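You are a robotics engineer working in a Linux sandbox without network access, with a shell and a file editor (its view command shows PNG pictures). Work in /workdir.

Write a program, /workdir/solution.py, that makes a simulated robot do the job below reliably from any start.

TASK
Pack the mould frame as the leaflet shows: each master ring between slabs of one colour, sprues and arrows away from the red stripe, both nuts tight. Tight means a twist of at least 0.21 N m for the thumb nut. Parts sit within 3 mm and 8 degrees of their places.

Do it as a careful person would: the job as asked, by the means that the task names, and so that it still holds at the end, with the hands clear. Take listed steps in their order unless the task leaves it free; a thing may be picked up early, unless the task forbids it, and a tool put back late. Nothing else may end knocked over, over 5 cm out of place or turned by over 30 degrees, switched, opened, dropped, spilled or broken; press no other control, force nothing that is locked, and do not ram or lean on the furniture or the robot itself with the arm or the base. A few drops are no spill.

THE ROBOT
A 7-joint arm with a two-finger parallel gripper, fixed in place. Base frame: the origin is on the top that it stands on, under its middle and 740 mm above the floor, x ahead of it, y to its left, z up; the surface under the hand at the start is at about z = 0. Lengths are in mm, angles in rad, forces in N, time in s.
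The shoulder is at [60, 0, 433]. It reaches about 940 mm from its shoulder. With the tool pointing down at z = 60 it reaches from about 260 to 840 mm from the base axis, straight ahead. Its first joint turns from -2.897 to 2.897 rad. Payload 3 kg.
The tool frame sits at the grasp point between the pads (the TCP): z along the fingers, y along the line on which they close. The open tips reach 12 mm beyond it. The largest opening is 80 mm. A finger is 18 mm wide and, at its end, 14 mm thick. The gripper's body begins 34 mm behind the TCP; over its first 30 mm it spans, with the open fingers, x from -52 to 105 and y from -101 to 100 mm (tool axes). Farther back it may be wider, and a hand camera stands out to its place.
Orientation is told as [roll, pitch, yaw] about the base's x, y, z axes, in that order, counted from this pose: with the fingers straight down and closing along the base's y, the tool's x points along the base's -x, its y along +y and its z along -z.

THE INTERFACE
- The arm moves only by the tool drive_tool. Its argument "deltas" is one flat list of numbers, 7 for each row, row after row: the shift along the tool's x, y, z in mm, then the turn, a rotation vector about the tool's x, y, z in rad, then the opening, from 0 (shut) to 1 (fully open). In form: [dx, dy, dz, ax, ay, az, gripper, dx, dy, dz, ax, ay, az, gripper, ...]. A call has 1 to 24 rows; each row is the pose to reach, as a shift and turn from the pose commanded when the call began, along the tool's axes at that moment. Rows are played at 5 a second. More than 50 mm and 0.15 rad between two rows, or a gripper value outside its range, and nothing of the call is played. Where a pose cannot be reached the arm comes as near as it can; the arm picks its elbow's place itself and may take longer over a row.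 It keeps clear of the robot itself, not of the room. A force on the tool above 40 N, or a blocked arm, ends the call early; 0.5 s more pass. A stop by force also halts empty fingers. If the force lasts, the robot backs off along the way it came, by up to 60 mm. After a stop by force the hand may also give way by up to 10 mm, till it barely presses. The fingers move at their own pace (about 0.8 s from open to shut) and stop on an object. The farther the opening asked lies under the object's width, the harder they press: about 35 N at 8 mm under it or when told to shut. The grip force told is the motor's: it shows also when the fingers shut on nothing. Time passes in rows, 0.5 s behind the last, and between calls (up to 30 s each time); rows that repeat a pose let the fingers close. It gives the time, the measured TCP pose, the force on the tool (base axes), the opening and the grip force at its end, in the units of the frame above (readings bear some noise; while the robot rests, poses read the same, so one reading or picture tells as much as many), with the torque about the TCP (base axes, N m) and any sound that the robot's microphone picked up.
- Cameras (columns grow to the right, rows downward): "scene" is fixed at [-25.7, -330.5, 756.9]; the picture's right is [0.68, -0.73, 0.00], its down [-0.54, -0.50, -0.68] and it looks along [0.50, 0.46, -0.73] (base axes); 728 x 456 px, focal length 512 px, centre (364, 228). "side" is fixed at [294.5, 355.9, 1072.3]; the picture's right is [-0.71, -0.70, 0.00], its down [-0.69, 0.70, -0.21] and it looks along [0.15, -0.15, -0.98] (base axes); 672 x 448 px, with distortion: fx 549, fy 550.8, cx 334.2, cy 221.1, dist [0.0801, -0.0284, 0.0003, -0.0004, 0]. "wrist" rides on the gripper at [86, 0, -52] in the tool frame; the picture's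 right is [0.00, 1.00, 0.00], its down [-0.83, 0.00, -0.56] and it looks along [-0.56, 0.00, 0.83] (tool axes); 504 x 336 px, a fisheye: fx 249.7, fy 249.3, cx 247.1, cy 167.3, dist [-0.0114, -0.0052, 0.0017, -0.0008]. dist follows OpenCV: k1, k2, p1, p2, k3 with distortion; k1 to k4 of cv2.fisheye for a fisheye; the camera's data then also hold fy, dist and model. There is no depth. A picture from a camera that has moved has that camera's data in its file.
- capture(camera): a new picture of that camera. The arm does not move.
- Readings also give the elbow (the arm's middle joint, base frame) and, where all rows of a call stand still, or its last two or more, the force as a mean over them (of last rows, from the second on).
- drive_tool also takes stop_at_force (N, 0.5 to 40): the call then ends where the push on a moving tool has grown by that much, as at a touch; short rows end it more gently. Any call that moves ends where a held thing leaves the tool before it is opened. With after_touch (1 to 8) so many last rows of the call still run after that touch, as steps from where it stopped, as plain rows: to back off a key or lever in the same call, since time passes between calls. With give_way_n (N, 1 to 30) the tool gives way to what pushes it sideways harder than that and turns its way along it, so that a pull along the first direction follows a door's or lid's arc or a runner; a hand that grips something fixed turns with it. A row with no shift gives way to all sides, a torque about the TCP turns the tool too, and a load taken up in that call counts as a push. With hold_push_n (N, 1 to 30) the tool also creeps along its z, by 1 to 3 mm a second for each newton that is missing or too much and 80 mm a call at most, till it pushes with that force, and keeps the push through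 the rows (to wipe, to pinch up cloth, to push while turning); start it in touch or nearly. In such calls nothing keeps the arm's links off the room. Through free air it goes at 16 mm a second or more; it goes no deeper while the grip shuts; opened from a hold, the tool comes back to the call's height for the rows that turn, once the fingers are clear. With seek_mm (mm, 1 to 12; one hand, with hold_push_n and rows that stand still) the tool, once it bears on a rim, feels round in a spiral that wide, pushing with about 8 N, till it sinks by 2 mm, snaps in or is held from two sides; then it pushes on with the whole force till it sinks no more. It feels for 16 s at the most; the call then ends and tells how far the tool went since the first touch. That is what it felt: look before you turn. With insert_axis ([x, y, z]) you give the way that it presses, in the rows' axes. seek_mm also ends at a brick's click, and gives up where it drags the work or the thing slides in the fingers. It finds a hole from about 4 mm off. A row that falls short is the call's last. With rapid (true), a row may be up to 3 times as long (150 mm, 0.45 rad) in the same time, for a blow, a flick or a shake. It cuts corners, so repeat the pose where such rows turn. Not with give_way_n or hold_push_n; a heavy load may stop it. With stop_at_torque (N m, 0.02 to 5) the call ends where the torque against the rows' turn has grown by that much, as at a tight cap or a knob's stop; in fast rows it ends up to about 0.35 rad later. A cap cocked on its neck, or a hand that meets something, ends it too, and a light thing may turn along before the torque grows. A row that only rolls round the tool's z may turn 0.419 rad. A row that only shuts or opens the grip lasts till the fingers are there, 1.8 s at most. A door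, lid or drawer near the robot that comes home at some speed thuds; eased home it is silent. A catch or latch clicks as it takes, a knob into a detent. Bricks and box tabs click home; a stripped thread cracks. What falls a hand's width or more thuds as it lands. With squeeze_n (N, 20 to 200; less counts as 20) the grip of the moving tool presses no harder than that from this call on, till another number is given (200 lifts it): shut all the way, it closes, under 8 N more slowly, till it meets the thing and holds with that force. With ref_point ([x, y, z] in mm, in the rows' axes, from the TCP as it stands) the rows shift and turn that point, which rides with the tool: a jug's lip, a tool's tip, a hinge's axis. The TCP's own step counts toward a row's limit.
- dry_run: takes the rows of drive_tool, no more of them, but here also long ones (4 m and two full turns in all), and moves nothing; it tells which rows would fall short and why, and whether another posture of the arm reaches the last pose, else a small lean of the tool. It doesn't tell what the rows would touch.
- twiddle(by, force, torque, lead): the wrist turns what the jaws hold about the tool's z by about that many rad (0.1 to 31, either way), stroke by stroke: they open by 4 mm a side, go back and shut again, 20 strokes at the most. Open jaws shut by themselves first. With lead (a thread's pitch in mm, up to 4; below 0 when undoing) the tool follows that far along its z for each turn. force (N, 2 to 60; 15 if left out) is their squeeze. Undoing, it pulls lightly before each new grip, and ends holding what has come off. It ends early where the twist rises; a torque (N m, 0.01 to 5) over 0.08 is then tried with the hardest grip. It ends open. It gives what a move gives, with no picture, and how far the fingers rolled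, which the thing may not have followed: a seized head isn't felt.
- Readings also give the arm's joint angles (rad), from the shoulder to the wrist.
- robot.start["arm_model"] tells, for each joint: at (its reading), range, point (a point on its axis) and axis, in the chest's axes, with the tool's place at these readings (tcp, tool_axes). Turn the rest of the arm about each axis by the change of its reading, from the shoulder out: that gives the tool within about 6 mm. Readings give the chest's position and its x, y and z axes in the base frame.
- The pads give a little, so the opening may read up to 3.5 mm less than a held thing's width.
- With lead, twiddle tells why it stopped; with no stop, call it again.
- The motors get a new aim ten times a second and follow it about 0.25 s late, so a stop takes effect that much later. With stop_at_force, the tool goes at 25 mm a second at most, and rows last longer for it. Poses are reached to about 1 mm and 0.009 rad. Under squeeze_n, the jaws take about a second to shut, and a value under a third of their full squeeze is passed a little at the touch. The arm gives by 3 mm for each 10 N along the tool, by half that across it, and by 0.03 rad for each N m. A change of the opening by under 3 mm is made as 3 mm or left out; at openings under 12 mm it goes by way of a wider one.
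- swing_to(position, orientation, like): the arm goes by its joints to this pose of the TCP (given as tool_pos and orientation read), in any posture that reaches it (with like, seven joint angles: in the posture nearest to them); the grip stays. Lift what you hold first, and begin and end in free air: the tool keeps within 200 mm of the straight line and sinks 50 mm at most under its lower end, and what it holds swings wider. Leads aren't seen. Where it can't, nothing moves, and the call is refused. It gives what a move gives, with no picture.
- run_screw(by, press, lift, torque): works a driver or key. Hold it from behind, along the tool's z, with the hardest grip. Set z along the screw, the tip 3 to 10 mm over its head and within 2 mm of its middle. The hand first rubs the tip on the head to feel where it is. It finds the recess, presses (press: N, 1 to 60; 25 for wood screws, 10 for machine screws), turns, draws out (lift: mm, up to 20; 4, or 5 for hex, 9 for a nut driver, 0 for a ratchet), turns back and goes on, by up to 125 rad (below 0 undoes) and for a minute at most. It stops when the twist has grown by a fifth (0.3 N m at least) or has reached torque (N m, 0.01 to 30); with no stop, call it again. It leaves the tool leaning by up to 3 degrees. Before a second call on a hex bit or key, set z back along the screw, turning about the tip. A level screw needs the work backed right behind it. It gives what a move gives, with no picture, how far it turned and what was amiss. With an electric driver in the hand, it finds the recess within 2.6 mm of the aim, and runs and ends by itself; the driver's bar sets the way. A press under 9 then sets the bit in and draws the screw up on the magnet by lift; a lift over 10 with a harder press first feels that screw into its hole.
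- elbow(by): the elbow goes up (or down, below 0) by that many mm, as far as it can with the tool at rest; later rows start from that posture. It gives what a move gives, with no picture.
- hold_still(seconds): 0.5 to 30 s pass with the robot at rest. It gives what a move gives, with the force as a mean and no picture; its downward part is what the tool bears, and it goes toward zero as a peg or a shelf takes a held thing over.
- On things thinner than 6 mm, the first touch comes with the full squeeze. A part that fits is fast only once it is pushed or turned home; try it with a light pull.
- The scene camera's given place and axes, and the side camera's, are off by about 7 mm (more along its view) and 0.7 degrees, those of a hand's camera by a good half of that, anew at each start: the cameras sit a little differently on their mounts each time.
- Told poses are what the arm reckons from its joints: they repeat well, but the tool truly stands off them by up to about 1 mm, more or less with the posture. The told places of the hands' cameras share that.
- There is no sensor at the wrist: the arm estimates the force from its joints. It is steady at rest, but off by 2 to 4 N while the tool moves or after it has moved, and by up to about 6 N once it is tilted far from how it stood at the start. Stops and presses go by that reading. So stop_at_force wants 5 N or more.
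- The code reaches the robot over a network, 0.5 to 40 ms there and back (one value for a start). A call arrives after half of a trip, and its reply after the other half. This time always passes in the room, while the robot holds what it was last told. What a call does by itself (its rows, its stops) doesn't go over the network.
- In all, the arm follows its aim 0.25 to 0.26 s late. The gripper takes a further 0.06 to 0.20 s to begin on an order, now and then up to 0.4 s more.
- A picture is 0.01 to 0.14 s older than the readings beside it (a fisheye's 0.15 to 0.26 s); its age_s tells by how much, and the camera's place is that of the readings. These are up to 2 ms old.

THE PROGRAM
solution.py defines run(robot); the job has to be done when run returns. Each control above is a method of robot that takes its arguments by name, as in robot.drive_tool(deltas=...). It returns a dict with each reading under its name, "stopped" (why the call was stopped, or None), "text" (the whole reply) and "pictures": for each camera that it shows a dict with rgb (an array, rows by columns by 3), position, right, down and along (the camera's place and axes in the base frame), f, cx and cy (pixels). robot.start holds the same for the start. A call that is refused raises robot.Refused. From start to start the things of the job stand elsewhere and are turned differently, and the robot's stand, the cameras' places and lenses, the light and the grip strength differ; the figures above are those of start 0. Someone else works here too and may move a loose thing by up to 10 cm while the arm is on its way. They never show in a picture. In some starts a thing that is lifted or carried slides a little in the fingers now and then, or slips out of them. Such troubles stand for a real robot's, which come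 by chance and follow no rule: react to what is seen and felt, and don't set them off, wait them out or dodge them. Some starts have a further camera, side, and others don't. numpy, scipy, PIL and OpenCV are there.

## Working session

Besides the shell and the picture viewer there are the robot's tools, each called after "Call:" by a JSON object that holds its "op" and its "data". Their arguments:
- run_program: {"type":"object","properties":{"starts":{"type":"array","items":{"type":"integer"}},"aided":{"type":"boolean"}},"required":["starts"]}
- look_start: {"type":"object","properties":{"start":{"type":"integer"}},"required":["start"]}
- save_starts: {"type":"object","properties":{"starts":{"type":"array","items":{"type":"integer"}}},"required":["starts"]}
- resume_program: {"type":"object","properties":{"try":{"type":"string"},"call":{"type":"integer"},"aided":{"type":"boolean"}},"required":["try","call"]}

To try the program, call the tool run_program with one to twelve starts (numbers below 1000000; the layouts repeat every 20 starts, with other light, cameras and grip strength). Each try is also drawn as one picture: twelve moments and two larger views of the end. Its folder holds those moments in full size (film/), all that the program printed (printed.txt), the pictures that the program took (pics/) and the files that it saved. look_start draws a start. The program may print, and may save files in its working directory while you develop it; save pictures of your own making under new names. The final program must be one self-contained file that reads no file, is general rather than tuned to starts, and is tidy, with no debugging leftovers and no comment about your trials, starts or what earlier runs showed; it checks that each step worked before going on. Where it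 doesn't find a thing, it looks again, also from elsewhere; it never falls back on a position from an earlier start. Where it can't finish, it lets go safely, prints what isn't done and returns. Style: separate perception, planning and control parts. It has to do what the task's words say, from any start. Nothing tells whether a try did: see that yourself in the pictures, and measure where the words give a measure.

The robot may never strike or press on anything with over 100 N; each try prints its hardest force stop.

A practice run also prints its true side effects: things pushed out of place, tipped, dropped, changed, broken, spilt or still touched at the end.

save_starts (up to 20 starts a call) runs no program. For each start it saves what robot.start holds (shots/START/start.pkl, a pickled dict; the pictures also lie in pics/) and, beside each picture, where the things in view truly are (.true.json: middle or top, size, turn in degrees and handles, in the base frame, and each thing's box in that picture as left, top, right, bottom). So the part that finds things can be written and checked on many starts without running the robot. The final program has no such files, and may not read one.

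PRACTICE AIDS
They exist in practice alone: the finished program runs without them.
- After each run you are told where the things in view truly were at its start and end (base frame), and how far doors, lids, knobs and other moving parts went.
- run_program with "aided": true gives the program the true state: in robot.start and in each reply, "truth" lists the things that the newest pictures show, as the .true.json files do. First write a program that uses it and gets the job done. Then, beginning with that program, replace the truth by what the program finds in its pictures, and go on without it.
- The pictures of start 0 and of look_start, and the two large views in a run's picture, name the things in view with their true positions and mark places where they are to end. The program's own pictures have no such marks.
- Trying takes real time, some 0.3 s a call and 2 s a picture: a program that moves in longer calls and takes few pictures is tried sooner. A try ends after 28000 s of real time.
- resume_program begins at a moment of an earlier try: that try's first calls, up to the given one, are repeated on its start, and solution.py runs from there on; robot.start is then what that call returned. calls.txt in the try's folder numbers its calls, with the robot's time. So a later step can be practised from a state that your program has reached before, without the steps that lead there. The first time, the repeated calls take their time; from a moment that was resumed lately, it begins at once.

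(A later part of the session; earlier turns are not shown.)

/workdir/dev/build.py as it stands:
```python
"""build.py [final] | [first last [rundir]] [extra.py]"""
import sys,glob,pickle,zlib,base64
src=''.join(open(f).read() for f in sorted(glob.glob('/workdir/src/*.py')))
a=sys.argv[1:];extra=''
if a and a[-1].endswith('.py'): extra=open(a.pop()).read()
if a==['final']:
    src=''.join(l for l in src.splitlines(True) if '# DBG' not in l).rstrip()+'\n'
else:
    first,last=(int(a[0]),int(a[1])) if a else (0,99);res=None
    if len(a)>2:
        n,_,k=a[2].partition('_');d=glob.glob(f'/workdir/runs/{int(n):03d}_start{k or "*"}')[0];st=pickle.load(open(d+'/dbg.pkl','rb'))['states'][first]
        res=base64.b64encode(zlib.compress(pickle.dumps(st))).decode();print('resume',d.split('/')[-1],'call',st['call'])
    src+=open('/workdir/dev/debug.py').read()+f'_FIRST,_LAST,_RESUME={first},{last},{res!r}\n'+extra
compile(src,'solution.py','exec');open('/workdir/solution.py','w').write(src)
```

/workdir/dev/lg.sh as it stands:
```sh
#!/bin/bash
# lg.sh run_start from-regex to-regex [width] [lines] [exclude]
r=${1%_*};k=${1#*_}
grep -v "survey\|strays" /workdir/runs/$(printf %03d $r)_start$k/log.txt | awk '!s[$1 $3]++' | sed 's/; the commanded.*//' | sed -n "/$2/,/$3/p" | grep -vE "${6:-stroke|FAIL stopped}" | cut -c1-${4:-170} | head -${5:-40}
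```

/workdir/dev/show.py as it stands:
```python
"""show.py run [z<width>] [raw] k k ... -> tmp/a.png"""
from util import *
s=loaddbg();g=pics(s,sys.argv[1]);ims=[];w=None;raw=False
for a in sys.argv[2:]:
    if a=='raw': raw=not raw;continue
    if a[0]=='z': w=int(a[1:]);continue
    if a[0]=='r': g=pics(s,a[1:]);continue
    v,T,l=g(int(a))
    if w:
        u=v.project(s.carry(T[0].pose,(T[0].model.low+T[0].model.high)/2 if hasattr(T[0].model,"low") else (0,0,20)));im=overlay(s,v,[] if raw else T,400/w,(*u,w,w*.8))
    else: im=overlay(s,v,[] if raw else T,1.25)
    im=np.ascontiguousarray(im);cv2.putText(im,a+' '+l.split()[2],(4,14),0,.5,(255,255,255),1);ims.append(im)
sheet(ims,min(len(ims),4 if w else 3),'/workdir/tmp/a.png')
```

Call:
{"op": "run_program", "data": {"starts": [41,44,45,46,47,50,55,59], "aided": true}}

```text
start 41: the program ran to its end; ended at 1479 s after 961 calls; force stops 0; side effects: none; picture: runs/034_start41/film.png
truly, at the start (base frame, mm): guide pin middle [739.0, 236.0, 23.0], turned 47.0 degrees; guide pin middle [699.0, 192.0, 23.0], turned 47.0 degrees; window frame middle [270.0, 17.0, 6.0], turned -137.0 degrees; window frame middle [342.0, -67.0, 6.0], turned -135.0 degrees; pink rubber bed middle [444.0, 356.0, 6.0], turned -151.0 degrees; pink rubber cover middle [696.0, 314.0, 6.0], turned -122.0 degrees; master ring middle [535.0, 316.0, 5.0], turned 132.0 degrees; orange rubber bed middle [551.0, 394.0, 6.0], turned -139.0 degrees; orange rubber cover middle [832.0, 290.0, 6.0], turned -172.0 degrees; master ring middle [393.0, 257.0, 5.0], turned 117.0 degrees; blue rubber bed middle [758.0, 364.0, 6.0], turned -106.0 degrees; blue rubber cover middle [631.0, 254.0, 6.0], turned -133.0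 degrees; master ring middle [359.0, 164.0, 5.0], turned 110.0 degrees; press plate middle [577.0, 57.0, 14.0], turned -139.0 degrees; thumb nut middle [458.0, -74.0, 8.0], turned 54.0 degrees; thumb nut middle [435.0, -169.0, 8.0], turned 47.0 degrees
truly, at the end (base frame, mm): guide pin middle [450.0, 64.0, 24.0], turned 20.0 degrees; guide pin middle [545.0, 241.0, 24.0], turned 55.0 degrees; window frame middle [498.0, 153.0, 32.0], turned -135.0 degrees; window frame middle [498.0, 153.0, 20.0], turned -135.0 degrees; pink rubber bed middle [539.0, 194.0, 20.0], turned -135.0 degrees; pink rubber cover middle [539.0, 194.0, 32.0], turned -135.0 degrees; master ring middle [460.0, 108.0, 26.0], turned -136.0 degrees; orange rubber bed middle [498.0, 153.0, 20.0], turned -135.0 degrees; orange rubber cover middle [498.0, 153.0, 32.0], turned -135.0 degrees; master ring middle [542.0, 191.0, 26.0], turned -135.0 degrees; blue rubber bed middle [457.0, 112.0, 20.0], turned -136.0 degrees; blue rubber cover middle [457.0, 112.0, 32.0], turned -135.0 degrees; master ring middle [501.0, 150.0, 26.0], turned -135.0 degrees; press plate middle [498.0, 153.0, 52.0], turned -135.0 degrees; thumb nut middle [566.0, 220.0, 52.0], turned -54.0 degrees; thumb nut middle [430.0, 85.0, 52.0], turned -48.0 degrees
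window frame: dropped
pink bed: dropped
master ring: dropped
window frame: dropped
pink cover: dropped
press plate: dropped
thumb nut: dropped
thumb nut: dropped

start 44: the program ran to its end; ended at 1572 s after 981 calls; force stops 1, the hardest at 40 N; side effects: none; picture: runs/034_start44/film.png
truly, at the start (base frame, mm): guide pin middle [820.0, 219.0, 23.0], turned 53.0 degrees; guide pin middle [784.0, 172.0, 23.0], turned 53.0 degrees; window frame middle [236.0, 11.0, 6.0], turned -129.0 degrees; window frame middle [369.0, -121.0, 6.0], turned -138.0 degrees; pink rubber bed middle [476.0, 302.0, 6.0], turned -121.0 degrees; pink rubber cover middle [744.0, 273.0, 6.0], turned -143.0 degrees; master ring middle [428.0, 250.0, 5.0], turned 127.0 degrees; orange rubber bed middle [562.0, 378.0, 6.0], turned -121.0 degrees; orange rubber cover middle [797.0, 336.0, 6.0], turned -164.0 degrees; master ring middle [463.0, 215.0, 5.0], turned 140.0 degrees; blue rubber bed middle [645.0, 460.0, 6.0], turned -169.0 degrees; blue rubber cover middle [696.0, 217.0, 6.0], turned -133.0 degrees; master ring middle [365.0, 121.0, 5.0], turned 158.0 degrees; press plate middle [612.0, 17.0, 14.0], turned -131.0 degrees; thumb nut middle [514.0, -132.0, 8.0], turned 58.0 degrees; thumb nut middle [415.0, -190.0, 8.0], turned 58.0 degrees
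truly, at the end (base frame, mm): guide pin middle [486.0, 29.0, 24.0], turned -10.0 degrees; guide pin middle [580.0, 206.0, 24.0], turned 70.0 degrees; window frame middle [533.0, 118.0, 32.0], turned -135.0 degrees; window frame middle [533.0, 118.0, 20.0], turned -135.0 degrees; pink rubber bed middle [574.0, 159.0, 20.0], turned -135.0 degrees; pink rubber cover middle [574.0, 159.0, 32.0], turned -135.0 degrees; orange rubber bed middle [533.0, 118.0, 20.0], turned -135.0 degrees; orange rubber cover middle [533.0, 118.0, 32.0], turned -135.0 degrees; master ring middle [495.0, 73.0, 26.0], turned 45.0 degrees; blue rubber bed middle [492.0, 77.0, 20.0], turned -135.0 degrees; blue rubber cover middle [492.0, 77.0, 32.0], turned -135.0 degrees; master ring middle [577.0, 156.0, 26.0], turned -134.0 degrees; press plate middle [533.0, 118.0, 52.0], turned -135.0 degrees; thumb nut middle [465.0, 49.0, 52.0], turned -90.0 degrees; thumb nut middle [601.0, 185.0, 52.0], turned -33.0 degrees; frame base plate middle [533.0, 117.0, 29.0], turned -135.0 degrees
window frame: dropped
blue bed: dropped
master ring: dropped
master ring: the fingers missed the master ring
window frame: stopped in row 3: the force on the tool passed its limit at 40 N (the readings are from after the stop); the commanded pose is now the measured one
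pink cover: dropped
press plate: dropped

start 45: the program ran to its end; ended at 1267 s after 771 calls; force stops 0; side effects: none; picture: runs/034_start45/film.png
truly, at the start (base frame, mm): guide pin middle [722.0, -333.0, 23.0], turned 25.0 degrees; guide pin middle [667.0, -359.0, 23.0], turned 25.0 degrees; window frame middle [317.0, -66.0, 6.0], turned -179.0 degrees; window frame middle [182.0, -242.0, 6.0], turned 151.0 degrees; pink rubber bed middle [612.0, -118.0, 6.0], turned 168.0 degrees; pink rubber cover middle [706.0, -239.0, 6.0], turned -174.0 degrees; master ring middle [530.0, -129.0, 5.0], turned 86.0 degrees; orange rubber bed middle [728.0, -92.0, 6.0], turned 167.0 degrees; orange rubber cover middle [837.0, -271.0, 6.0], turned 157.0 degrees; master ring middle [455.0, -152.0, 5.0], turned 95.0 degrees; blue rubber bed middle [815.0, -140.0, 6.0], turned -161.0 degrees; blue rubber cover middle [640.0, -251.0, 6.0], turned -178.0 degrees; master ring middle [374.0, -155.0, 5.0], turned 87.0 degrees; press plate middle [460.0, -374.0, 14.0], turned 180.0 degrees; thumb nut middle [271.0, -369.0, 8.0], turned 1.0 degrees; thumb nut middle [193.0, -429.0, 8.0], turned 12.0 degrees
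truly, at the end (base frame, mm): guide pin middle [364.0, -273.0, 24.0], turned 136.0 degrees; guide pin middle [556.0, -215.0, 24.0], turned 34.0 degrees; window frame middle [460.0, -244.0, 32.0], turned 180.0 degrees; window frame middle [460.0, -244.0, 20.0], turned 180.0 degrees; pink rubber bed middle [518.0, -244.0, 20.0], turned 180.0 degrees; pink rubber cover middle [518.0, -244.0, 32.0], turned 180.0 degrees; master ring middle [460.0, -248.0, 26.0], turned -180.0 degrees; orange rubber bed middle [460.0, -243.0, 20.0], turned 180.0 degrees; orange rubber cover middle [460.0, -244.0, 32.0], turned 180.0 degrees; master ring middle [518.0, -249.0, 26.0], turned 179.0 degrees; blue rubber bed middle [402.0, -243.0, 20.0], turned 180.0 degrees; blue rubber cover middle [645.0, -285.0, 6.0], turned -78.0 degrees; master ring middle [402.0, -248.0, 26.0], turned 179.0 degrees; press plate middle [460.0, -374.0, 14.0], turned 180.0 degrees; thumb nut middle [271.0, -369.0, 8.0], turned 1.0 degrees; thumb nut middle [193.0, -429.0, 8.0], turned 12.0 degrees
guide pin: dropped
guide pin: dropped
guide pin: the hand cannot get at the guide pin
window frame: dropped
pink bed: dropped
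orange bed: stopped in row 9: the held thing left the tool; the commanded pose is now the measured one
orange bed: the fingers are empty
master ring: dropped
master ring: dropped
master ring: the hand cannot get at the master ring
master ring: the hand cannot get at the master ring
orange cover: dropped
blue cover: dropped

start 46: the program ran to its end; ended at 614 s after 299 calls; force stops 7, the hardest at 40 N; side effects: mf pin0 is still touched; picture: runs/034_start46/film.png
truly, at the start (base frame, mm): guide pin middle [749.0, 205.0, 23.0], turned 30.0 degrees; guide pin middle [697.0, 175.0, 23.0], turned 30.0 degrees; window frame middle [237.0, 26.0, 6.0], turned -131.0 degrees; window frame middle [344.0, -82.0, 6.0], turned -140.0 degrees; pink rubber bed middle [398.0, 372.0, 6.0], turned -133.0 degrees; pink rubber cover middle [770.0, 294.0, 6.0], turned -96.0 degrees; master ring middle [460.0, 323.0, 5.0], turned 126.0 degrees; orange rubber bed middle [526.0, 370.0, 6.0], turned -146.0 degrees; orange rubber cover middle [787.0, 405.0, 6.0], turned -154.0 degrees; master ring middle [438.0, 223.0, 5.0], turned 118.0 degrees; blue rubber bed middle [590.0, 480.0, 6.0], turned -145.0 degrees; blue rubber cover middle [625.0, 277.0, 6.0], turned -120.0 degrees; master ring middle [352.0, 168.0, 5.0], turned 166.0 degrees; press plate middle [583.0, 55.0, 14.0], turned -136.0 degrees; thumb nut middle [495.0, -82.0, 8.0], turned 50.0 degrees; thumb nut middle [431.0, -172.0, 8.0], turned 43.0 degrees
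truly, at the end (base frame, mm): guide pin middle [534.0, 93.0, 4.0], turned -69.0 degrees; guide pin middle [545.0, 241.0, 24.0], turned 41.0 degrees; window frame middle [237.0, 26.0, 6.0], turned -131.0 degrees; window frame middle [344.0, -82.0, 6.0], turned -140.0 degrees; pink rubber bed middle [398.0, 372.0, 6.0], turned -133.0 degrees; pink rubber cover middle [770.0, 294.0, 6.0], turned -96.0 degrees; master ring middle [460.0, 323.0, 5.0], turned 126.0 degrees; orange rubber bed middle [526.0, 370.0, 6.0], turned -146.0 degrees; orange rubber cover middle [787.0, 405.0, 6.0], turned -154.0 degrees; master ring middle [438.0, 223.0, 5.0], turned 118.0 degrees; blue rubber bed middle [590.0, 480.0, 6.0], turned -145.0 degrees; blue rubber cover middle [625.0, 277.0, 6.0], turned -120.0 degrees; master ring middle [352.0, 168.0, 5.0], turned 166.0 degrees; press plate middle [583.0, 55.0, 14.0], turned -136.0 degrees; thumb nut middle [495.0, -82.0, 8.0], turned 50.0 degrees; thumb nut middle [431.0, -172.0, 8.0], turned 43.0 degrees
guide pin: stopped in row 14: the held thing left the tool; the commanded pose is now the measured one
guide pin: the hand cannot get at the guide pin
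guide pin: the hand cannot get at the guide pin
guide pin: the hand cannot get at the guide pin
guide pin: stopped in row 3: the force on the tool passed its limit at 40 N (the readings are from after the stop); the commanded pose is now the measured one
guide pin: stopped in row 4: the force on the tool passed its limit at 40 N (the readings are from after the stop); the commanded pose is now the measured one
guide pin: stopped in row 2: the force on the tool passed its limit at 40 N (the readings are from after the stop); the commanded pose is now the measured one
guide pin: stopped in row 2: the force on the tool passed its limit at 40 N (the readings are from after the stop); the commanded pose is now the measured one
guide pin: stopped in row 3: the force on the tool passed its limit at 40 N (the readings are from after the stop); the commanded pose is now the measured one
guide pin: the hand cannot get at the guide pin
guide pin: stopped in row 2: the force on the tool passed its limit at 40 N (the readings are from after the stop); the commanded pose is now the measured one
guide pin: stopped in row 2: the force on the tool passed its limit at 40 N (the readings are from after the stop); the commanded pose is now the measured one

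start 47: the program ran to its end; ended at 1274 s after 860 calls; force stops 0; side effects: none; picture: runs/034_start47/film.png
truly, at the start (base frame, mm): guide pin middle [708.0, -396.0, 23.0], turned -28.0 degrees; guide pin middle [655.0, -368.0, 23.0], turned -28.0 degrees; window frame middle [278.0, -33.0, 6.0], turned 176.0 degrees; window frame middle [174.0, -247.0, 6.0], turned 164.0 degrees; pink rubber bed middle [612.0, -85.0, 6.0], turned -177.0 degrees; pink rubber cover middle [720.0, -263.0, 6.0], turned 177.0 degrees; master ring middle [531.0, -97.0, 5.0], turned 94.0 degrees; orange rubber bed middle [710.0, -165.0, 6.0], turned -163.0 degrees; orange rubber cover middle [825.0, -272.0, 6.0], turned 161.0 degrees; master ring middle [459.0, -122.0, 5.0], turned 60.0 degrees; blue rubber bed middle [808.0, -53.0, 6.0], turned 142.0 degrees; blue rubber cover middle [646.0, -258.0, 6.0], turned 178.0 degrees; master ring middle [376.0, -140.0, 5.0], turned 84.0 degrees; press plate middle [480.0, -374.0, 14.0], turned 176.0 degrees; thumb nut middle [299.0, -390.0, 8.0], turned -2.0 degrees; thumb nut middle [177.0, -387.0, 8.0], turned -14.0 degrees
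truly, at the end (base frame, mm): guide pin middle [364.0, -273.0, 24.0], turned -40.0 degrees; guide pin middle [556.0, -215.0, 24.0], turned -14.0 degrees; window frame middle [461.0, -244.0, 32.0], turned 180.0 degrees; window frame middle [460.0, -244.0, 20.0], turned 180.0 degrees; pink rubber bed middle [518.0, -243.0, 20.0], turned 180.0 degrees; pink rubber cover middle [519.0, -243.0, 32.0], turned 180.0 degrees; master ring middle [460.0, -248.0, 26.0], turned 180.0 degrees; orange rubber bed middle [460.0, -244.0, 20.0], turned -180.0 degrees; orange rubber cover middle [461.0, -244.0, 32.0], turned 180.0 degrees; master ring middle [518.0, -248.0, 26.0], turned -180.0 degrees; blue rubber bed middle [402.0, -243.0, 20.0], turned 180.0 degrees; blue rubber cover middle [403.0, -243.0, 32.0], turned -180.0 degrees; master ring middle [403.0, -248.0, 26.0], turned 180.0 degrees; press plate middle [461.0, -243.0, 52.0], turned 180.0 degrees; thumb nut middle [364.0, -244.0, 52.0], turned -135.0 degrees; thumb nut middle [556.0, -244.0, 52.0], turned -150.0 degrees
guide pin: dropped
blue bed: the blue bed is gone from its place
master ring: stopped in row 1: the held thing left the tool; the commanded pose is now the measured one
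blue cover: dropped
thumb nut: dropped

start 50: the program ran to its end; ended at 1362 s after 641 calls; force stops 0; side effects: none; picture: runs/034_start50/film.png
truly, at the start (base frame, mm): guide pin middle [832.0, 217.0, 23.0], turned 19.0 degrees; guide pin middle [775.0, 197.0, 23.0], turned 19.0 degrees; window frame middle [273.0, 19.0, 6.0], turned -104.0 degrees; window frame middle [365.0, -132.0, 6.0], turned -130.0 degrees; pink rubber bed middle [542.0, 361.0, 6.0], turned -132.0 degrees; pink rubber cover middle [727.0, 298.0, 6.0], turned -129.0 degrees; master ring middle [500.0, 261.0, 5.0], turned 119.0 degrees; orange rubber bed middle [656.0, 349.0, 6.0], turned -155.0 degrees; orange rubber cover middle [837.0, 307.0, 6.0], turned -134.0 degrees; master ring middle [459.0, 176.0, 5.0], turned 138.0 degrees; blue rubber bed middle [772.0, 429.0, 6.0], turned -144.0 degrees; blue rubber cover middle [661.0, 240.0, 6.0], turned -129.0 degrees; master ring middle [382.0, 141.0, 5.0], turned 157.0 degrees; press plate middle [620.0, 25.0, 14.0], turned -137.0 degrees; thumb nut middle [517.0, -115.0, 8.0], turned 39.0 degrees; thumb nut middle [460.0, -185.0, 8.0], turned 82.0 degrees
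truly, at the end (base frame, mm): guide pin middle [486.0, 29.0, 24.0], turned -42.0 degrees; guide pin middle [580.0, 206.0, 24.0], turned 30.0 degrees; window frame middle [273.0, 19.0, 6.0], turned -104.0 degrees; window frame middle [532.0, 117.0, 20.0], turned -135.0 degrees; pink rubber bed middle [574.0, 159.0, 20.0], turned -135.0 degrees; pink rubber cover middle [727.0, 298.0, 6.0], turned -129.0 degrees; master ring middle [536.0, 115.0, 26.0], turned -135.0 degrees; orange rubber bed middle [533.0, 118.0, 20.0], turned -135.0 degrees; orange rubber cover middle [837.0, 307.0, 6.0], turned -134.0 degrees; master ring middle [577.0, 155.0, 26.0], turned -136.0 degrees; blue rubber bed middle [492.0, 77.0, 20.0], turned -135.0 degrees; blue rubber cover middle [661.0, 240.0, 6.0], turned -129.0 degrees; master ring middle [496.0, 74.0, 27.0], turned -131.0 degrees; press plate middle [659.0, 79.0, 14.0], turned -136.0 degrees; thumb nut middle [517.0, -115.0, 8.0], turned 39.0 degrees; thumb nut middle [460.0, -185.0, 8.0], turned 82.0 degrees
guide pin: dropped
guide pin: dropped
pink bed: dropped
pink bed: stopped in row 6: the held thing left the tool; the commanded pose is now the measured one
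master ring: dropped
master ring: dropped

start 55: the program ran to its end; ended at 1674 s after 1109 calls; force stops 0; side effects: none; picture: runs/034_start55/film.png
truly, at the start (base frame, mm): guide pin middle [769.0, 262.0, 23.0], turned 32.0 degrees; guide pin middle [718.0, 230.0, 23.0], turned 32.0 degrees; window frame middle [234.0, 37.0, 6.0], turned -135.0 degrees; window frame middle [343.0, -94.0, 6.0], turned -135.0 degrees; pink rubber bed middle [465.0, 365.0, 6.0], turned -115.0 degrees; pink rubber cover middle [688.0, 328.0, 6.0], turned -138.0 degrees; master ring middle [371.0, 265.0, 5.0], turned 130.0 degrees; orange rubber bed middle [619.0, 407.0, 6.0], turned -134.0 degrees; orange rubber cover middle [782.0, 401.0, 6.0], turned -128.0 degrees; master ring middle [503.0, 289.0, 5.0], turned 145.0 degrees; blue rubber bed middle [687.0, 455.0, 6.0], turned -105.0 degrees; blue rubber cover middle [614.0, 269.0, 6.0], turned -128.0 degrees; master ring middle [389.0, 203.0, 5.0], turned 137.0 degrees; press plate middle [593.0, 74.0, 14.0], turned -131.0 degrees; thumb nut middle [516.0, -53.0, 8.0], turned 45.0 degrees; thumb nut middle [430.0, -141.0, 8.0], turned 73.0 degrees
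truly, at the end (base frame, mm): guide pin middle [450.0, 64.0, 24.0], turned 26.0 degrees; guide pin middle [545.0, 241.0, 24.0], turned 23.0 degrees; window frame middle [498.0, 153.0, 32.0], turned -135.0 degrees; window frame middle [498.0, 153.0, 20.0], turned -135.0 degrees; pink rubber bed middle [539.0, 194.0, 20.0], turned -135.0 degrees; pink rubber cover middle [539.0, 194.0, 32.0], turned -135.0 degrees; master ring middle [542.0, 191.0, 26.0], turned -135.0 degrees; orange rubber bed middle [498.0, 153.0, 20.0], turned -135.0 degrees; orange rubber cover middle [498.0, 153.0, 32.0], turned -135.0 degrees; master ring middle [501.0, 150.0, 26.0], turned -136.0 degrees; blue rubber bed middle [457.0, 112.0, 20.0], turned -136.0 degrees; blue rubber cover middle [456.0, 112.0, 32.0], turned -135.0 degrees; master ring middle [460.0, 109.0, 26.0], turned -135.0 degrees; press plate middle [498.0, 153.0, 52.0], turned -135.0 degrees; thumb nut middle [566.0, 221.0, 52.0], turned -88.0 degrees; thumb nut middle [430.0, 85.0, 52.0], turned 115.0 degrees
guide pin: dropped
window frame: the window frame is gone from its place
window frame: dropped
orange bed: dropped
master ring: dropped
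press plate: dropped
thumb nut: stopped in row 7: the held thing left the tool; the commanded pose is now the measured one

start 59: the program ran to its end; ended at 1696 s after 1110 calls; force stops 0; side effects: none; picture: runs/034_start59/film.png
truly, at the start (base frame, mm): guide pin middle [743.0, 272.0, 23.0], turned 59.0 degrees; guide pin middle [712.0, 221.0, 23.0], turned 59.0 degrees; window frame middle [262.0, 29.0, 6.0], turned -134.0 degrees; window frame middle [338.0, -63.0, 6.0], turned -138.0 degrees; pink rubber bed middle [405.0, 377.0, 6.0], turned -126.0 degrees; pink rubber cover middle [674.0, 337.0, 6.0], turned -143.0 degrees; master ring middle [463.0, 308.0, 5.0], turned 112.0 degrees; orange rubber bed middle [572.0, 359.0, 6.0], turned -106.0 degrees; orange rubber cover middle [768.0, 341.0, 6.0], turned -132.0 degrees; master ring middle [433.0, 227.0, 5.0], turned 105.0 degrees; blue rubber bed middle [730.0, 432.0, 6.0], turned -162.0 degrees; blue rubber cover middle [628.0, 275.0, 6.0], turned -131.0 degrees; master ring middle [385.0, 261.0, 5.0], turned 144.0 degrees; press plate middle [595.0, 71.0, 14.0], turned -130.0 degrees; thumb nut middle [472.0, -77.0, 8.0], turned 60.0 degrees; thumb nut middle [417.0, -122.0, 8.0], turned 67.0 degrees
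truly, at the end (base frame, mm): guide pin middle [450.0, 64.0, 24.0], turned 19.0 degrees; window frame middle [498.0, 153.0, 32.0], turned -135.0 degrees; window frame middle [498.0, 153.0, 20.0], turned -135.0 degrees; pink rubber bed middle [539.0, 194.0, 20.0], turned -135.0 degrees; master ring middle [501.0, 150.0, 26.0], turned -134.0 degrees; orange rubber bed middle [498.0, 153.0, 20.0], turned -135.0 degrees; orange rubber cover middle [498.0, 153.0, 32.0], turned -135.0 degrees; master ring middle [542.0, 191.0, 26.0], turned -135.0 degrees; master ring middle [460.0, 109.0, 26.0], turned -135.0 degrees; press plate middle [498.0, 153.0, 52.0], turned -135.0 degrees; thumb nut middle [566.0, 220.0, 52.0], turned -69.0 degrees; thumb nut middle [430.0, 85.0, 52.0], turned -82.0 degrees; frame base plate middle [498.0, 153.0, 29.0], turned -135.0 degrees; mould frame leaflet middle [705.0, -55.0, 133.0], turned -135.0 degrees; pin block middle [727.0, 247.0, 7.0], turned -121.0 degrees; plain band pattern middle [156.0, -137.0, 25.0], turned -128.0 degrees
guide pin: dropped
window frame: dropped
orange bed: dropped
master ring: the master ring is gone from its place
master ring: dropped
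master ring: dropped
window frame: dropped
thumb nut: dropped
thumb nut: dropped
```

```bash
cd /workdir; grep -h NUT runs/034*/log.txt | awk '{printf "%s ",$NF}'; echo; for k in 45 50; do echo "-- $k"; tac runs/034_start$k/log.txt | sed '/DROP/q' | tac | grep -v "survey\|strays" | awk '!s[$1 $3]++' | cut -c1-150 | awk 'NR<=6 || /Impasse:|Error/'; done; dev/lg.sh 34_46 "left the tool" Trace 210 24 "FAIL stopped|confirm"
```

```text
32.00 30.00 35.00 36.00 34.00 35.00 36.00 40.00 44.00 44.00 
-- 45
748 1222s DROP 7 21 [-60.18 3.51 65.91|-2 1 23]
748 1222s FAIL dropped
749 1222s recover 0.00 [520.9 -248.1 82.0|yaw 0.9 tilt 179.9] #195
760 1239s stray blue bed [645.5 -285.3 0.0|yaw 102.8 tilt 0.0] 0.90 0.94 0.42 0.69 #196
763 1259s confirm blue bed [('blue bed', '[-0.68 -0.44 0.00|-0 0 -23]', '0.62', '0.99')] #202
767 1263s confirm blue bed [('blue bed', '[-0.06 -0.19 0.00|0 0 2]', '0.64', '0.99')] #203
<run_path>.Impasse: no blue cover is to be found
-- 50
463 769s DROP 13 16 [58.10 -7.83 38.39|-1 1 0]
463 769s FAIL dropped
464 769s recover 0.00 [486.7 81.8 52.1|yaw 117.7 tilt 179.8] #111
476 783s stray master ring [486.5 82.6 22.0|yaw -130.5 tilt 0.0] 0.67 0.81 0.30 0.53 #112
485 818s stray master ring [488.6 83.7 20.9|yaw -132.8 tilt 17.1] 0.63 0.70 0.31 0.55 #118
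494 855s stray master ring [711.5 170.4 8.7|yaw -105.9 tilt 69.6] 0.29 0.28 0.41 0.47 #124
<run_path>.Impasse: no master ring is to be found
68 134s !! drive_tool stopped in row 14: the held thing left the tool
69 134s recover 0.00 [578.4 123.7 57.6|yaw -65.4 tilt 180.0] #14
81 147s stray guide pin [570.1 141.1 3.4|yaw 22.0 tilt 90.0] 0.75 0.77 0.72 0.95 #15
84 156s drag [571.2 139.6 3.4|yaw 22.9 tilt 90.0] [595.0 149.7 17.7|yaw 135.0 tilt 180.0] [570.3 124.9 17.7|yaw 135.0 tilt 180.0]
100 189s stray guide pin [590.9 139.0 3.8|yaw -158.2 tilt 90.0] 0.85 0.75 0.73 0.95 #22
100 189s FAIL the hand cannot get at the guide pin
101 189s recover 80.00 [564.5 141.4 140.2|yaw -15.1 tilt 179.8] #28
105 198s drag [590.7 138.6 3.8|yaw -158.6 tilt 90.0] [577.9 133.6 18.1|yaw 135.0 tilt 180.0] [553.2 108.9 18.1|yaw 135.0 tilt 180.0]
121 234s stray guide pin [574.7 122.2 3.5|yaw -158.5 tilt 90.0] 0.77 0.70 0.74 0.98 #30
121 234s FAIL the hand cannot get at the guide pin
122 234s recover 79.70 [584.3 140.7 139.8|yaw -15.2 tilt 179.9] #36
126 244s drag [574.3 122.1 3.5|yaw -159.1 tilt 90.0] [561.6 117.3 17.8|yaw 135.0 tilt 180.0] [536.8 92.5 17.8|yaw 135.0 tilt 180.0]
142 280s stray guide pin [523.6 94.2 3.7|yaw 21.9 tilt 90.0] 0.73 0.76 0.70 0.91 #38
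142 280s FAIL the hand cannot get at the guide pin
143 280s recover 79.70 [567.7 124.2 139.8|yaw -14.8 tilt 179.9] #44
147 290s drag [523.0 94.3 3.7|yaw 21.2 tilt 90.0] [538.5 100.4 18.0|yaw 135.0 tilt 180.0] [568.9 117.9 18.0|yaw 135.0 tilt 180.0]
153 311s !! drive_tool stopped in row 3: the force on the tool passed its limit at 40 N (the readings are from after the stop)
154 311s recover 0.00 [541.6 102.2 20.2|yaw 134.8 tilt 179.6] #46
165 324s stray guide pin [559.2 109.3 3.5|yaw -158.2 tilt 90.0] 0.72 0.75 0.72 0.92 #47
168 334s drag [559.5 109.0 3.5|yaw -158.7 tilt 90.0] [541.0 101.9 17.8|yaw 135.0 tilt 180.0] [571.3 119.4 17.8|yaw 135.0 tilt 180.0]
174 356s !! drive_tool stopped in row 4: the force on the tool passed its limit at 40 N (the readings are from after the stop)
175 356s recover 1.60 [548.1 106.1 20.7|yaw 134.9 tilt 179.8] #54
186 369s stray guide pin [564.8 112.8 2.8|yaw -157.3 tilt 90.0] 0.70 0.71 0.74 0.96 #55
189 379s drag [565.0 112.3 2.8|yaw -158.9 tilt 90.0] [552.2 107.4 17.1|yaw 135.0 tilt 180.0] [577.0 132.1 17.1|yaw 135.0 tilt 180.0]
```

```bash
cd /workdir && python3 dev/build.py && python3 dev/show.py 34_45 z170 196 197 z230 202 r34_50 z110 112 r34_46 z260 15 16 38 47
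```

```text
(no output)
```

View /workdir/tmp/a.png

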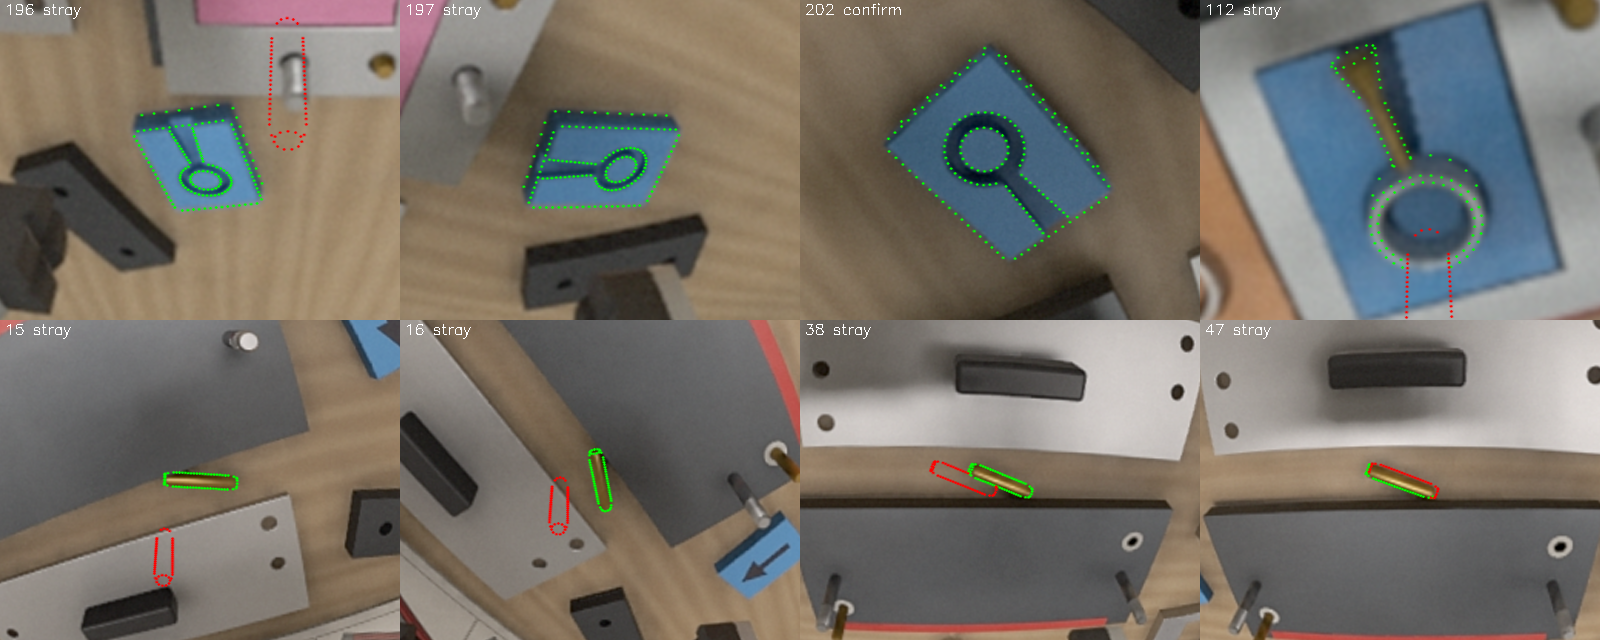

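```bash
cd /workdir && wc -l src/*.py && cat src/00_head.py src/10_models.py
```

```text
  105 src/00_head.py
  252 src/10_models.py
  559 src/20_perception.py
  411 src/30_planning.py
  163 src/40_control.py
  438 src/50_job.py
 1928 total
"""Packs the mould frame: pins, frame, beds, rings, frame, covers, press plate, nuts.

Lengths are in mm and angles in rad. A pose is a 4 x 4 matrix in the robot's base frame.
A part's own frame lies under its middle, z up; its y is the way of its sprue or arrow.
"""
import copy
import itertools

import cv2
import numpy as np
from scipy.spatial.transform import Rotation


# ======================================================================================
# Geometry
# ======================================================================================

def pose(x=0.0, y=0.0, z=0.0, yaw=0.0):
    c, s = np.cos(yaw), np.sin(yaw)
    return np.array([[c, -s, 0, x], [s, c, 0, y], [0, 0, 1, z], [0, 0, 0, 1]], float)


def rigid(axes, origin):
    frame = np.eye(4)
    frame[:3, :3], frame[:3, 3] = axes, origin
    return frame


def poses_of(turns, origins):
    frames = np.tile(np.eye(4), (len(origins), 1, 1))
    frames[:, :3, :3], frames[:, :3, 3] = turns.as_matrix(), origins
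    return frames


def motion(step):
    """The pose of six numbers: a shift and a rotation vector."""
    return rigid(Rotation.from_rotvec(step[3:]).as_matrix(), step[:3])


def step_of(frame):
    return np.r_[frame[:3, 3], Rotation.from_matrix(frame[:3, :3]).as_rotvec()]


def turn(x=0.0, y=0.0, z=0.0):
    return motion([0, 0, 0, x, y, z])


def about(point, change):
    """A turn or other motion, made about a point."""
    return pose(*point) @ change @ pose(*-point)


def inverse(frame):
    return rigid(frame[:3, :3].T, -frame[:3, :3].T @ frame[:3, 3])


def carry(frame, points):
    return np.asarray(points, float) @ frame[:3, :3].T + frame[:3, 3]


def carry_each(frames, points):
    """The points as each of many poses carries them."""
    return points @ frames[:, :3, :3].transpose(0, 2, 1) + frames[:, None, :3, 3]


def raised(frame, by):
    return pose(z=by) @ frame


def at_height(frame, z):
    return raised(frame, z - frame[2, 3])


def yaw_of(frame):
    return np.arctan2(-frame[0, 1], frame[1, 1])


def tilt_of(frame):
    return np.arccos(np.clip(frame[2, 2], -1, 1))


def apart(a, b):
    return np.linalg.norm(a[:2, 3] - b[:2, 3])


def wrap(angle, period=2 * np.pi):
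    return (angle + period / 2) % period - period / 2


def unit(vectors):
    return vectors / (np.linalg.norm(vectors, axis=-1, keepdims=True) + 1e-12)


def grid(radius, cell, z=0.0):
    steps = np.arange(-int(radius / cell), int(radius / cell) + 1) * cell
    x, y = np.meshgrid(steps, steps)
    return np.dstack([x, y, np.full(x.shape, z)])


def box_distance(points, low, high):
    """Signed distance of points from an axis-parallel box."""
    out = np.maximum(np.subtract(low, points), np.subtract(points, high))
    return np.linalg.norm(np.maximum(out, 0), axis=-1) + np.minimum(out.max(axis=-1), 0)


# ======================================================================================
# Shapes of the parts and of the hand
# ======================================================================================
# An edge is a row of six numbers: a point on it and its direction.

def polyline(corners, z, pitch, closed=True):
    corners = [np.array([x, y, z], float) for x, y in corners]
    rows = []
    for a, b in zip(corners, corners[1:] + corners[:closed]):
        count = max(1, int((np.linalg.norm(b - a) - 2) / pitch))
        rows += [np.r_[a + (b - a) * (k + 1) / (count + 1), unit(b - a)] for k in range(count)]
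    return np.array(rows)


class Rect:
    def __init__(self, width, depth, x=0.0, y=0.0):
        self.half, self.middle = np.array([width, depth]) / 2, np.array([x, y])
        self.reach = self.half.max()
        self.corners = self.middle + np.array([[-1, -1], [1, -1], [1, 1], [-1, 1]]) * self.half

    def distance(self, points):
        return box_distance(points[..., :2], self.middle - self.half, self.middle + self.half)

    def rim(self, z, pitch):
        return polyline(self.corners, z, pitch)


class Disc:
    def __init__(self, radius, x=0.0, y=0.0):
        self.radius, self.middle = radius, np.array([x, y])
        self.reach, self.corners = radius, np.zeros((0, 2))

    def distance(self, points):
        return np.linalg.norm(points[..., :2] - self.middle, axis=-1) - self.radius

    def rim(self, z, pitch):
        count = int(2 * np.pi * self.radius / min(pitch, 2.0))
        a = np.arange(count) * 2 * np.pi / count
        out = np.c_[np.cos(a), np.sin(a)]
        return np.c_[self.middle + self.radius * out, 0 * a + z, -out[:, 1], out[:, 0], 0 * a]


class Prism:
    """An upright body with holes through it."""

    def __init__(self, outline, foot, top, colour, holes=()):
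        self.outline, self.foot, self.top, self.colour, self.holes = outline, foot, top, colour, holes

    def plan_distance(self, points):
        distance = self.outline.distance(points)
        for hole in self.holes:
            distance = np.maximum(distance, -hole.distance(points))
        return distance

    def contains(self, points):
        inside = (points[..., 2] > self.foot) & (points[..., 2] < self.top)
        inside[inside] = self.plan_distance(points[inside]) < -0.02
        return inside

    def rims(self, pitch):
        tops = [shape.rim(self.top, pitch) for shape in (self.outline, *self.holes)]
        return np.vstack(tops + [self.outline.rim(self.foot, pitch)[::2]])

    def spots(self, pitch):
        """Points spread over the top face."""
        points = grid(self.outline.reach, pitch, self.top).reshape(-1, 3) + [*self.outline.middle, 0]
        return points[self.plan_distance(points) < -0.3]

    def crown(self):
        """A few points that mark the top."""
        return np.vstack([self.spots(9), np.insert(self.outline.corners, 2, self.top, axis=1)])

    def contours(self, eye):
        if isinstance(self.outline, Rect):
            return np.zeros((0, 6))
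        (x, y), radius = self.outline.middle, self.outline.radius
        return Rod((x, y, self.foot), (x, y, self.top), radius, radius, self.colour).contours(eye)


class Rod:
    """A cylinder or cone from point a to point b. `ends` says which end faces show a rim."""

    def __init__(self, a, b, radius_a, radius_b, colour, ends=()):
        self.a, self.b = np.array(a, float), np.array(b, float)
        self.radii, self.colour, self.ends = (radius_a, radius_b), colour, ends
        self.length, self.axis = np.linalg.norm(self.b - self.a), unit(self.b - self.a)

    def distance(self, points):
        along = (points - self.a) @ self.axis
        across = np.linalg.norm(points - self.a - along[..., None] * self.axis, axis=-1)
        across -= np.interp(along, (0, self.length), self.radii)
        return np.maximum(across, np.abs(along - self.length / 2) - self.length / 2)

    def plan_distance(self, points):
        return self.distance(points * [1, 1, 0] + [0, 0, (self.a[2] + self.b[2]) / 2])

    def contains(self, points):
        return self.distance(points) < -0.1

    def rims(self, pitch):
        axes = Rotation.align_vectors([self.axis], [[0, 0, 1]])[0].as_matrix()
        rims = [Disc(self.radii[end]).rim(end * self.length, pitch) for end in self.ends]
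        return np.vstack([np.c_[self.a + r[:, :3] @ axes.T, r[:, 3:] @ axes.T] for r in rims] + [np.zeros((0, 6))])

    def spots(self, pitch):
        return np.linspace(self.a, self.b, int(self.length / pitch) + 2)[1:-1]

    def crown(self):
        return self.spots(9)

    def contours(self, eye):
        share = np.linspace(0, 1, max(3, int(self.length / 1.5) + 1))[1:-1, None]
        side = unit(np.cross(self.axis, eye - self.a))
        rows = []
        for sign in (-1, 1):
            a, b = self.a + sign * self.radii[0] * side, self.b + sign * self.radii[1] * side
            rows.append(np.c_[a + share * (b - a), np.tile(unit(b - a), (len(share), 1))])
        return np.vstack(rows)


class Model:
    """The shape and colours of a kind of part.

    `level` is the height of its main top face, and `period` the turn after which it looks
    the same (0 for a round part). `marks` are further edges, `paint` coloured patches, `faint`
    bodies that hardly show, and `rests` the tilts about its y, in degrees, at which it can lie.
    """

    def __init__(self, name, bodies, level, period, pitch, marks=(), paint=(), faint=(), rests=(0,)):
        self.name, self.bodies, self.level, self.period = name, bodies, level, period
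        self.marks, self.paint, self.rests = marks, paint, np.radians(rests)
        self.rims = np.vstack([body.rims(pitch) for body in bodies] + list(marks))
        sides = [body.contours(eye)[:, :3] for body in (*bodies, *faint) for eye in 300 * np.eye(3)[:2]]
        self.points = np.vstack([self.rims[:, :3]] + sides + [body.crown() for body in bodies])
        self.low, self.high = self.points.min(axis=0), self.points.max(axis=0)
        self.radius = np.linalg.norm(self.points[:, :2], axis=1).max()
        self.span = np.linalg.norm(self.high - self.low)
        cloud, inside = np.random.default_rng(0).uniform(self.low, self.high, (4000, 3)), {}
        for body in bodies:
            inside[body.colour] = inside.get(body.colour, False) | body.contains(cloud)
        self.fill = {colour: cloud[within][:50] for colour, within in inside.items()}

    def nearest_rest(self, tilt):
        return self.rests[np.abs(self.rests - tilt).argmin()]

    def edges(self, eye):
        return np.vstack([self.rims] + [body.contours(eye) for body in self.bodies])

    def plan_distance(self, points):
        return np.min([body.plan_distance(points) for body in self.bodies], axis=0)

    def hides(self, points, eye):
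        """Which points (own frame) the part hides from the eye."""
        reach = np.r_[0.6, 1.2, 2:12:1.5, 12:100:3]
        rays = points[:, None] + reach[:, None] * unit(eye - points)[:, None]
        near = np.all((rays > self.low - 5) & (rays < self.high + 5), axis=-1)
        near[near] = np.any([body.contains(rays[near]) for body in self.bodies], axis=0)
        return near.any(axis=1)


class Stack:
    """The base plate with what is packed on it, as one model. Its things have poses on the plate."""

    def __init__(self, base):
        self.things, self.radius, self.period = [base], base.model.radius, base.model.period

    def edges(self, eye):
        own = [(thing.pose, thing.model.edges(carry(inverse(thing.pose), eye))) for thing in self.things]
        return np.vstack([np.c_[carry(place, rows[:, :3]), rows[:, 3:] @ place[:3, :3].T] for place, rows in own])

    def hides(self, points, eye):
        hidden = np.zeros(len(points), bool)
        for thing in self.things[::-1]:
            back = inverse(thing.pose)
            hidden[~hidden] = thing.model.hides(carry(back, points[~hidden]), carry(back, eye))
        return hidden


COLOURS = ("pink", "orange", "blue")          # as the leaflet has them, along the base plate's x
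WINDOWS = (-58.0, 0.0, 58.0)
STUDS = ((-96.0, 0.0), (96.0, 0.0))
BUSHES = ((-96.0, -29.0), (96.0, 29.0))
BASE_TOP, LAYER, PLATE_THICK, STUD_TOP = 14.0, 12.0, 6.0, 56.0
CAVITY_Y = -8.0
PITCH = 1.25                                  # of the studs' thread


def slab_models(colour):
    body = [Prism(Rect(44.9, 60.8), 2, LAYER, colour)]
    groove = Disc(12.2, 0, CAVITY_Y).rim(LAYER, 2)
    cavity = [groove[(np.abs(groove[:, 0]) > 3) | (groove[:, 1] < CAVITY_Y)], Disc(7.25, 0, CAVITY_Y).rim(LAYER, 2)]
    cavity += [polyline([(3.0 * side, 4), (5.4 * side, 30)], LAYER, 2, closed=False) for side in (-1, 1)]
    half = [(2.85, -19.5), (2.85, 5.8), (11.1, 5.8)]
    arrow = polyline(half + [(0, 23.6)] + [(-x, y) for x, y in half[::-1]], LAYER, 1.5)
    return [Model(f"{colour} {kind}", body, LAYER, 2 * np.pi, 3, marks, rests=(0, 90, 179.9))
            for kind, marks in (("bed", cavity), ("cover", [arrow]))]


def squashed(slab, across, width):
    """A slab as it looks when a grip across it, or else along it, presses it to this width."""
    body = slab.bodies[0]
    size = 2 * body.outline.half
    strain = 1 - (width + 0.15) / size[0 if across else 1]
    scale = 1 + strain * np.array([-1, 0.3] if across else [0.3, -1])
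    marks = [rows * [*scale, 1, 1, 1, 1] for rows in slab.marks]
    return Model(slab.name, [Prism(Rect(*size * scale), body.foot, body.top, body.colour)], LAYER, slab.period, 3, marks)


HOLES = [Disc(4.3, x, y) for x, y in STUDS + BUSHES]
STRIPE = Rect(200, 9, 0, -49.5)
BASE = Model("base plate",
             [Prism(Rect(240, 108), 0, BASE_TOP, "grey")]
             + [Rod((x, y, 37), (x, y, STUD_TOP), 3.7, 3.7, "grey", ends=[1]) for x, y in STUDS],
             BASE_TOP, 2 * np.pi, 5,
             [polyline([(-100, -54), (-100, -45), (100, -45), (100, -54)], BASE_TOP, 3, closed=False)]
             + [Disc(radius, x, y).rim(BASE_TOP, 1.5) for x, y in BUSHES for radius in (3.55, 7.65)],
             paint=[(STRIPE, "red")], faint=[Rod((x, y, BASE_TOP), (x, y, 37), 4, 4, "grey") for x, y in STUDS])
HOLDER = Model("pin holder", [Prism(Rect(100, 40), 0, 12, "grey")], 12, np.pi, 3)
PIN = Model("guide pin", [Rod((0, 0, 3), (0, 0, 35), 3.8, 3.8, "brass"),
                          Rod((0, 0, 35), (0, 0, 38), 3.8, 2.8, "brass", ends=[1]),
                          Rod((0, 0, 0), (0, 0, 3), 2.8, 3.8, "brass", ends=[0])], 38, 0, 1.5, rests=(0, 90))
FRAME = Model("window frame",
              [Prism(Rect(222, 86), 0, LAYER, "grey", HOLES + [Rect(46.2, 62.2, x) for x in WINDOWS])],
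              LAYER, np.pi, 5)
PLATE = Model("press plate", [Prism(Rect(222, 86), 0, PLATE_THICK, "grey", HOLES),
                              Prism(Rect(59, 13), PLATE_THICK, 28, "grey")], PLATE_THICK, np.pi, 4)
RING = Model("master ring", [Prism(Disc(11.1), 0, 9, "grey", [Disc(9.6)]),
                             Rod((0, 11, 4.5), (0, 27, 4.5), 1.8, 1.8, "brass"),
                             Rod((0, 27, 4.5), (0, 36.5, 4.5), 1.8, 4.4, "brass", ends=[1])],
             9, 2 * np.pi, 2, rests=(0, 90))
NUT = Model("thumb nut", [Prism(Disc(8), 0, 6, "brass"), Prism(Disc(14.7), 6, 16, "brass", [Disc(4.6)])],
            16, 0, 2, [Disc(4.6).rim(0, 2)], rests=(0, 42, 90, 179.9))
BEDS, COVERS = zip(*[slab_models(colour) for colour in COLOURS])
SLABS = BEDS + COVERS
LEAFLET, LEAFLET_LEAN = Rect(420, 297, 0, 148.5), turn(x=np.radians(60))   # it stands on its foot edge

TIP = 12.0                                    # how far the pads reach beyond the TCP


def finger_boxes(opening):
    """The fingers as boxes (low corner, high corner) in the tool frame."""
    gap = opening / 2
    right = [((-9, gap, -10), (9, gap + 14, TIP)), ((-10, gap + 6, -18), (10, gap + 21, -7)),
             ((-11, gap + 9, -45), (11, gap + 27, -16))]
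    return right + [((low[0], -high[1], low[2]), (high[0], -low[1], high[2])) for low, high in right]


HAND_BOXES = [((-45, -101, -45), (36, 101, -34)), ((-52, -101, -260), (36, 101, -45)),
              ((36, -25, -56), (98, 25, -48)), ((36, -25, -260), (108, 25, -56))]
STAND = np.vstack([Rect(356, 362, -21, 44).rim(z, 8)[:, :3] for z in (78, 100)])   # the plate under the arm
```

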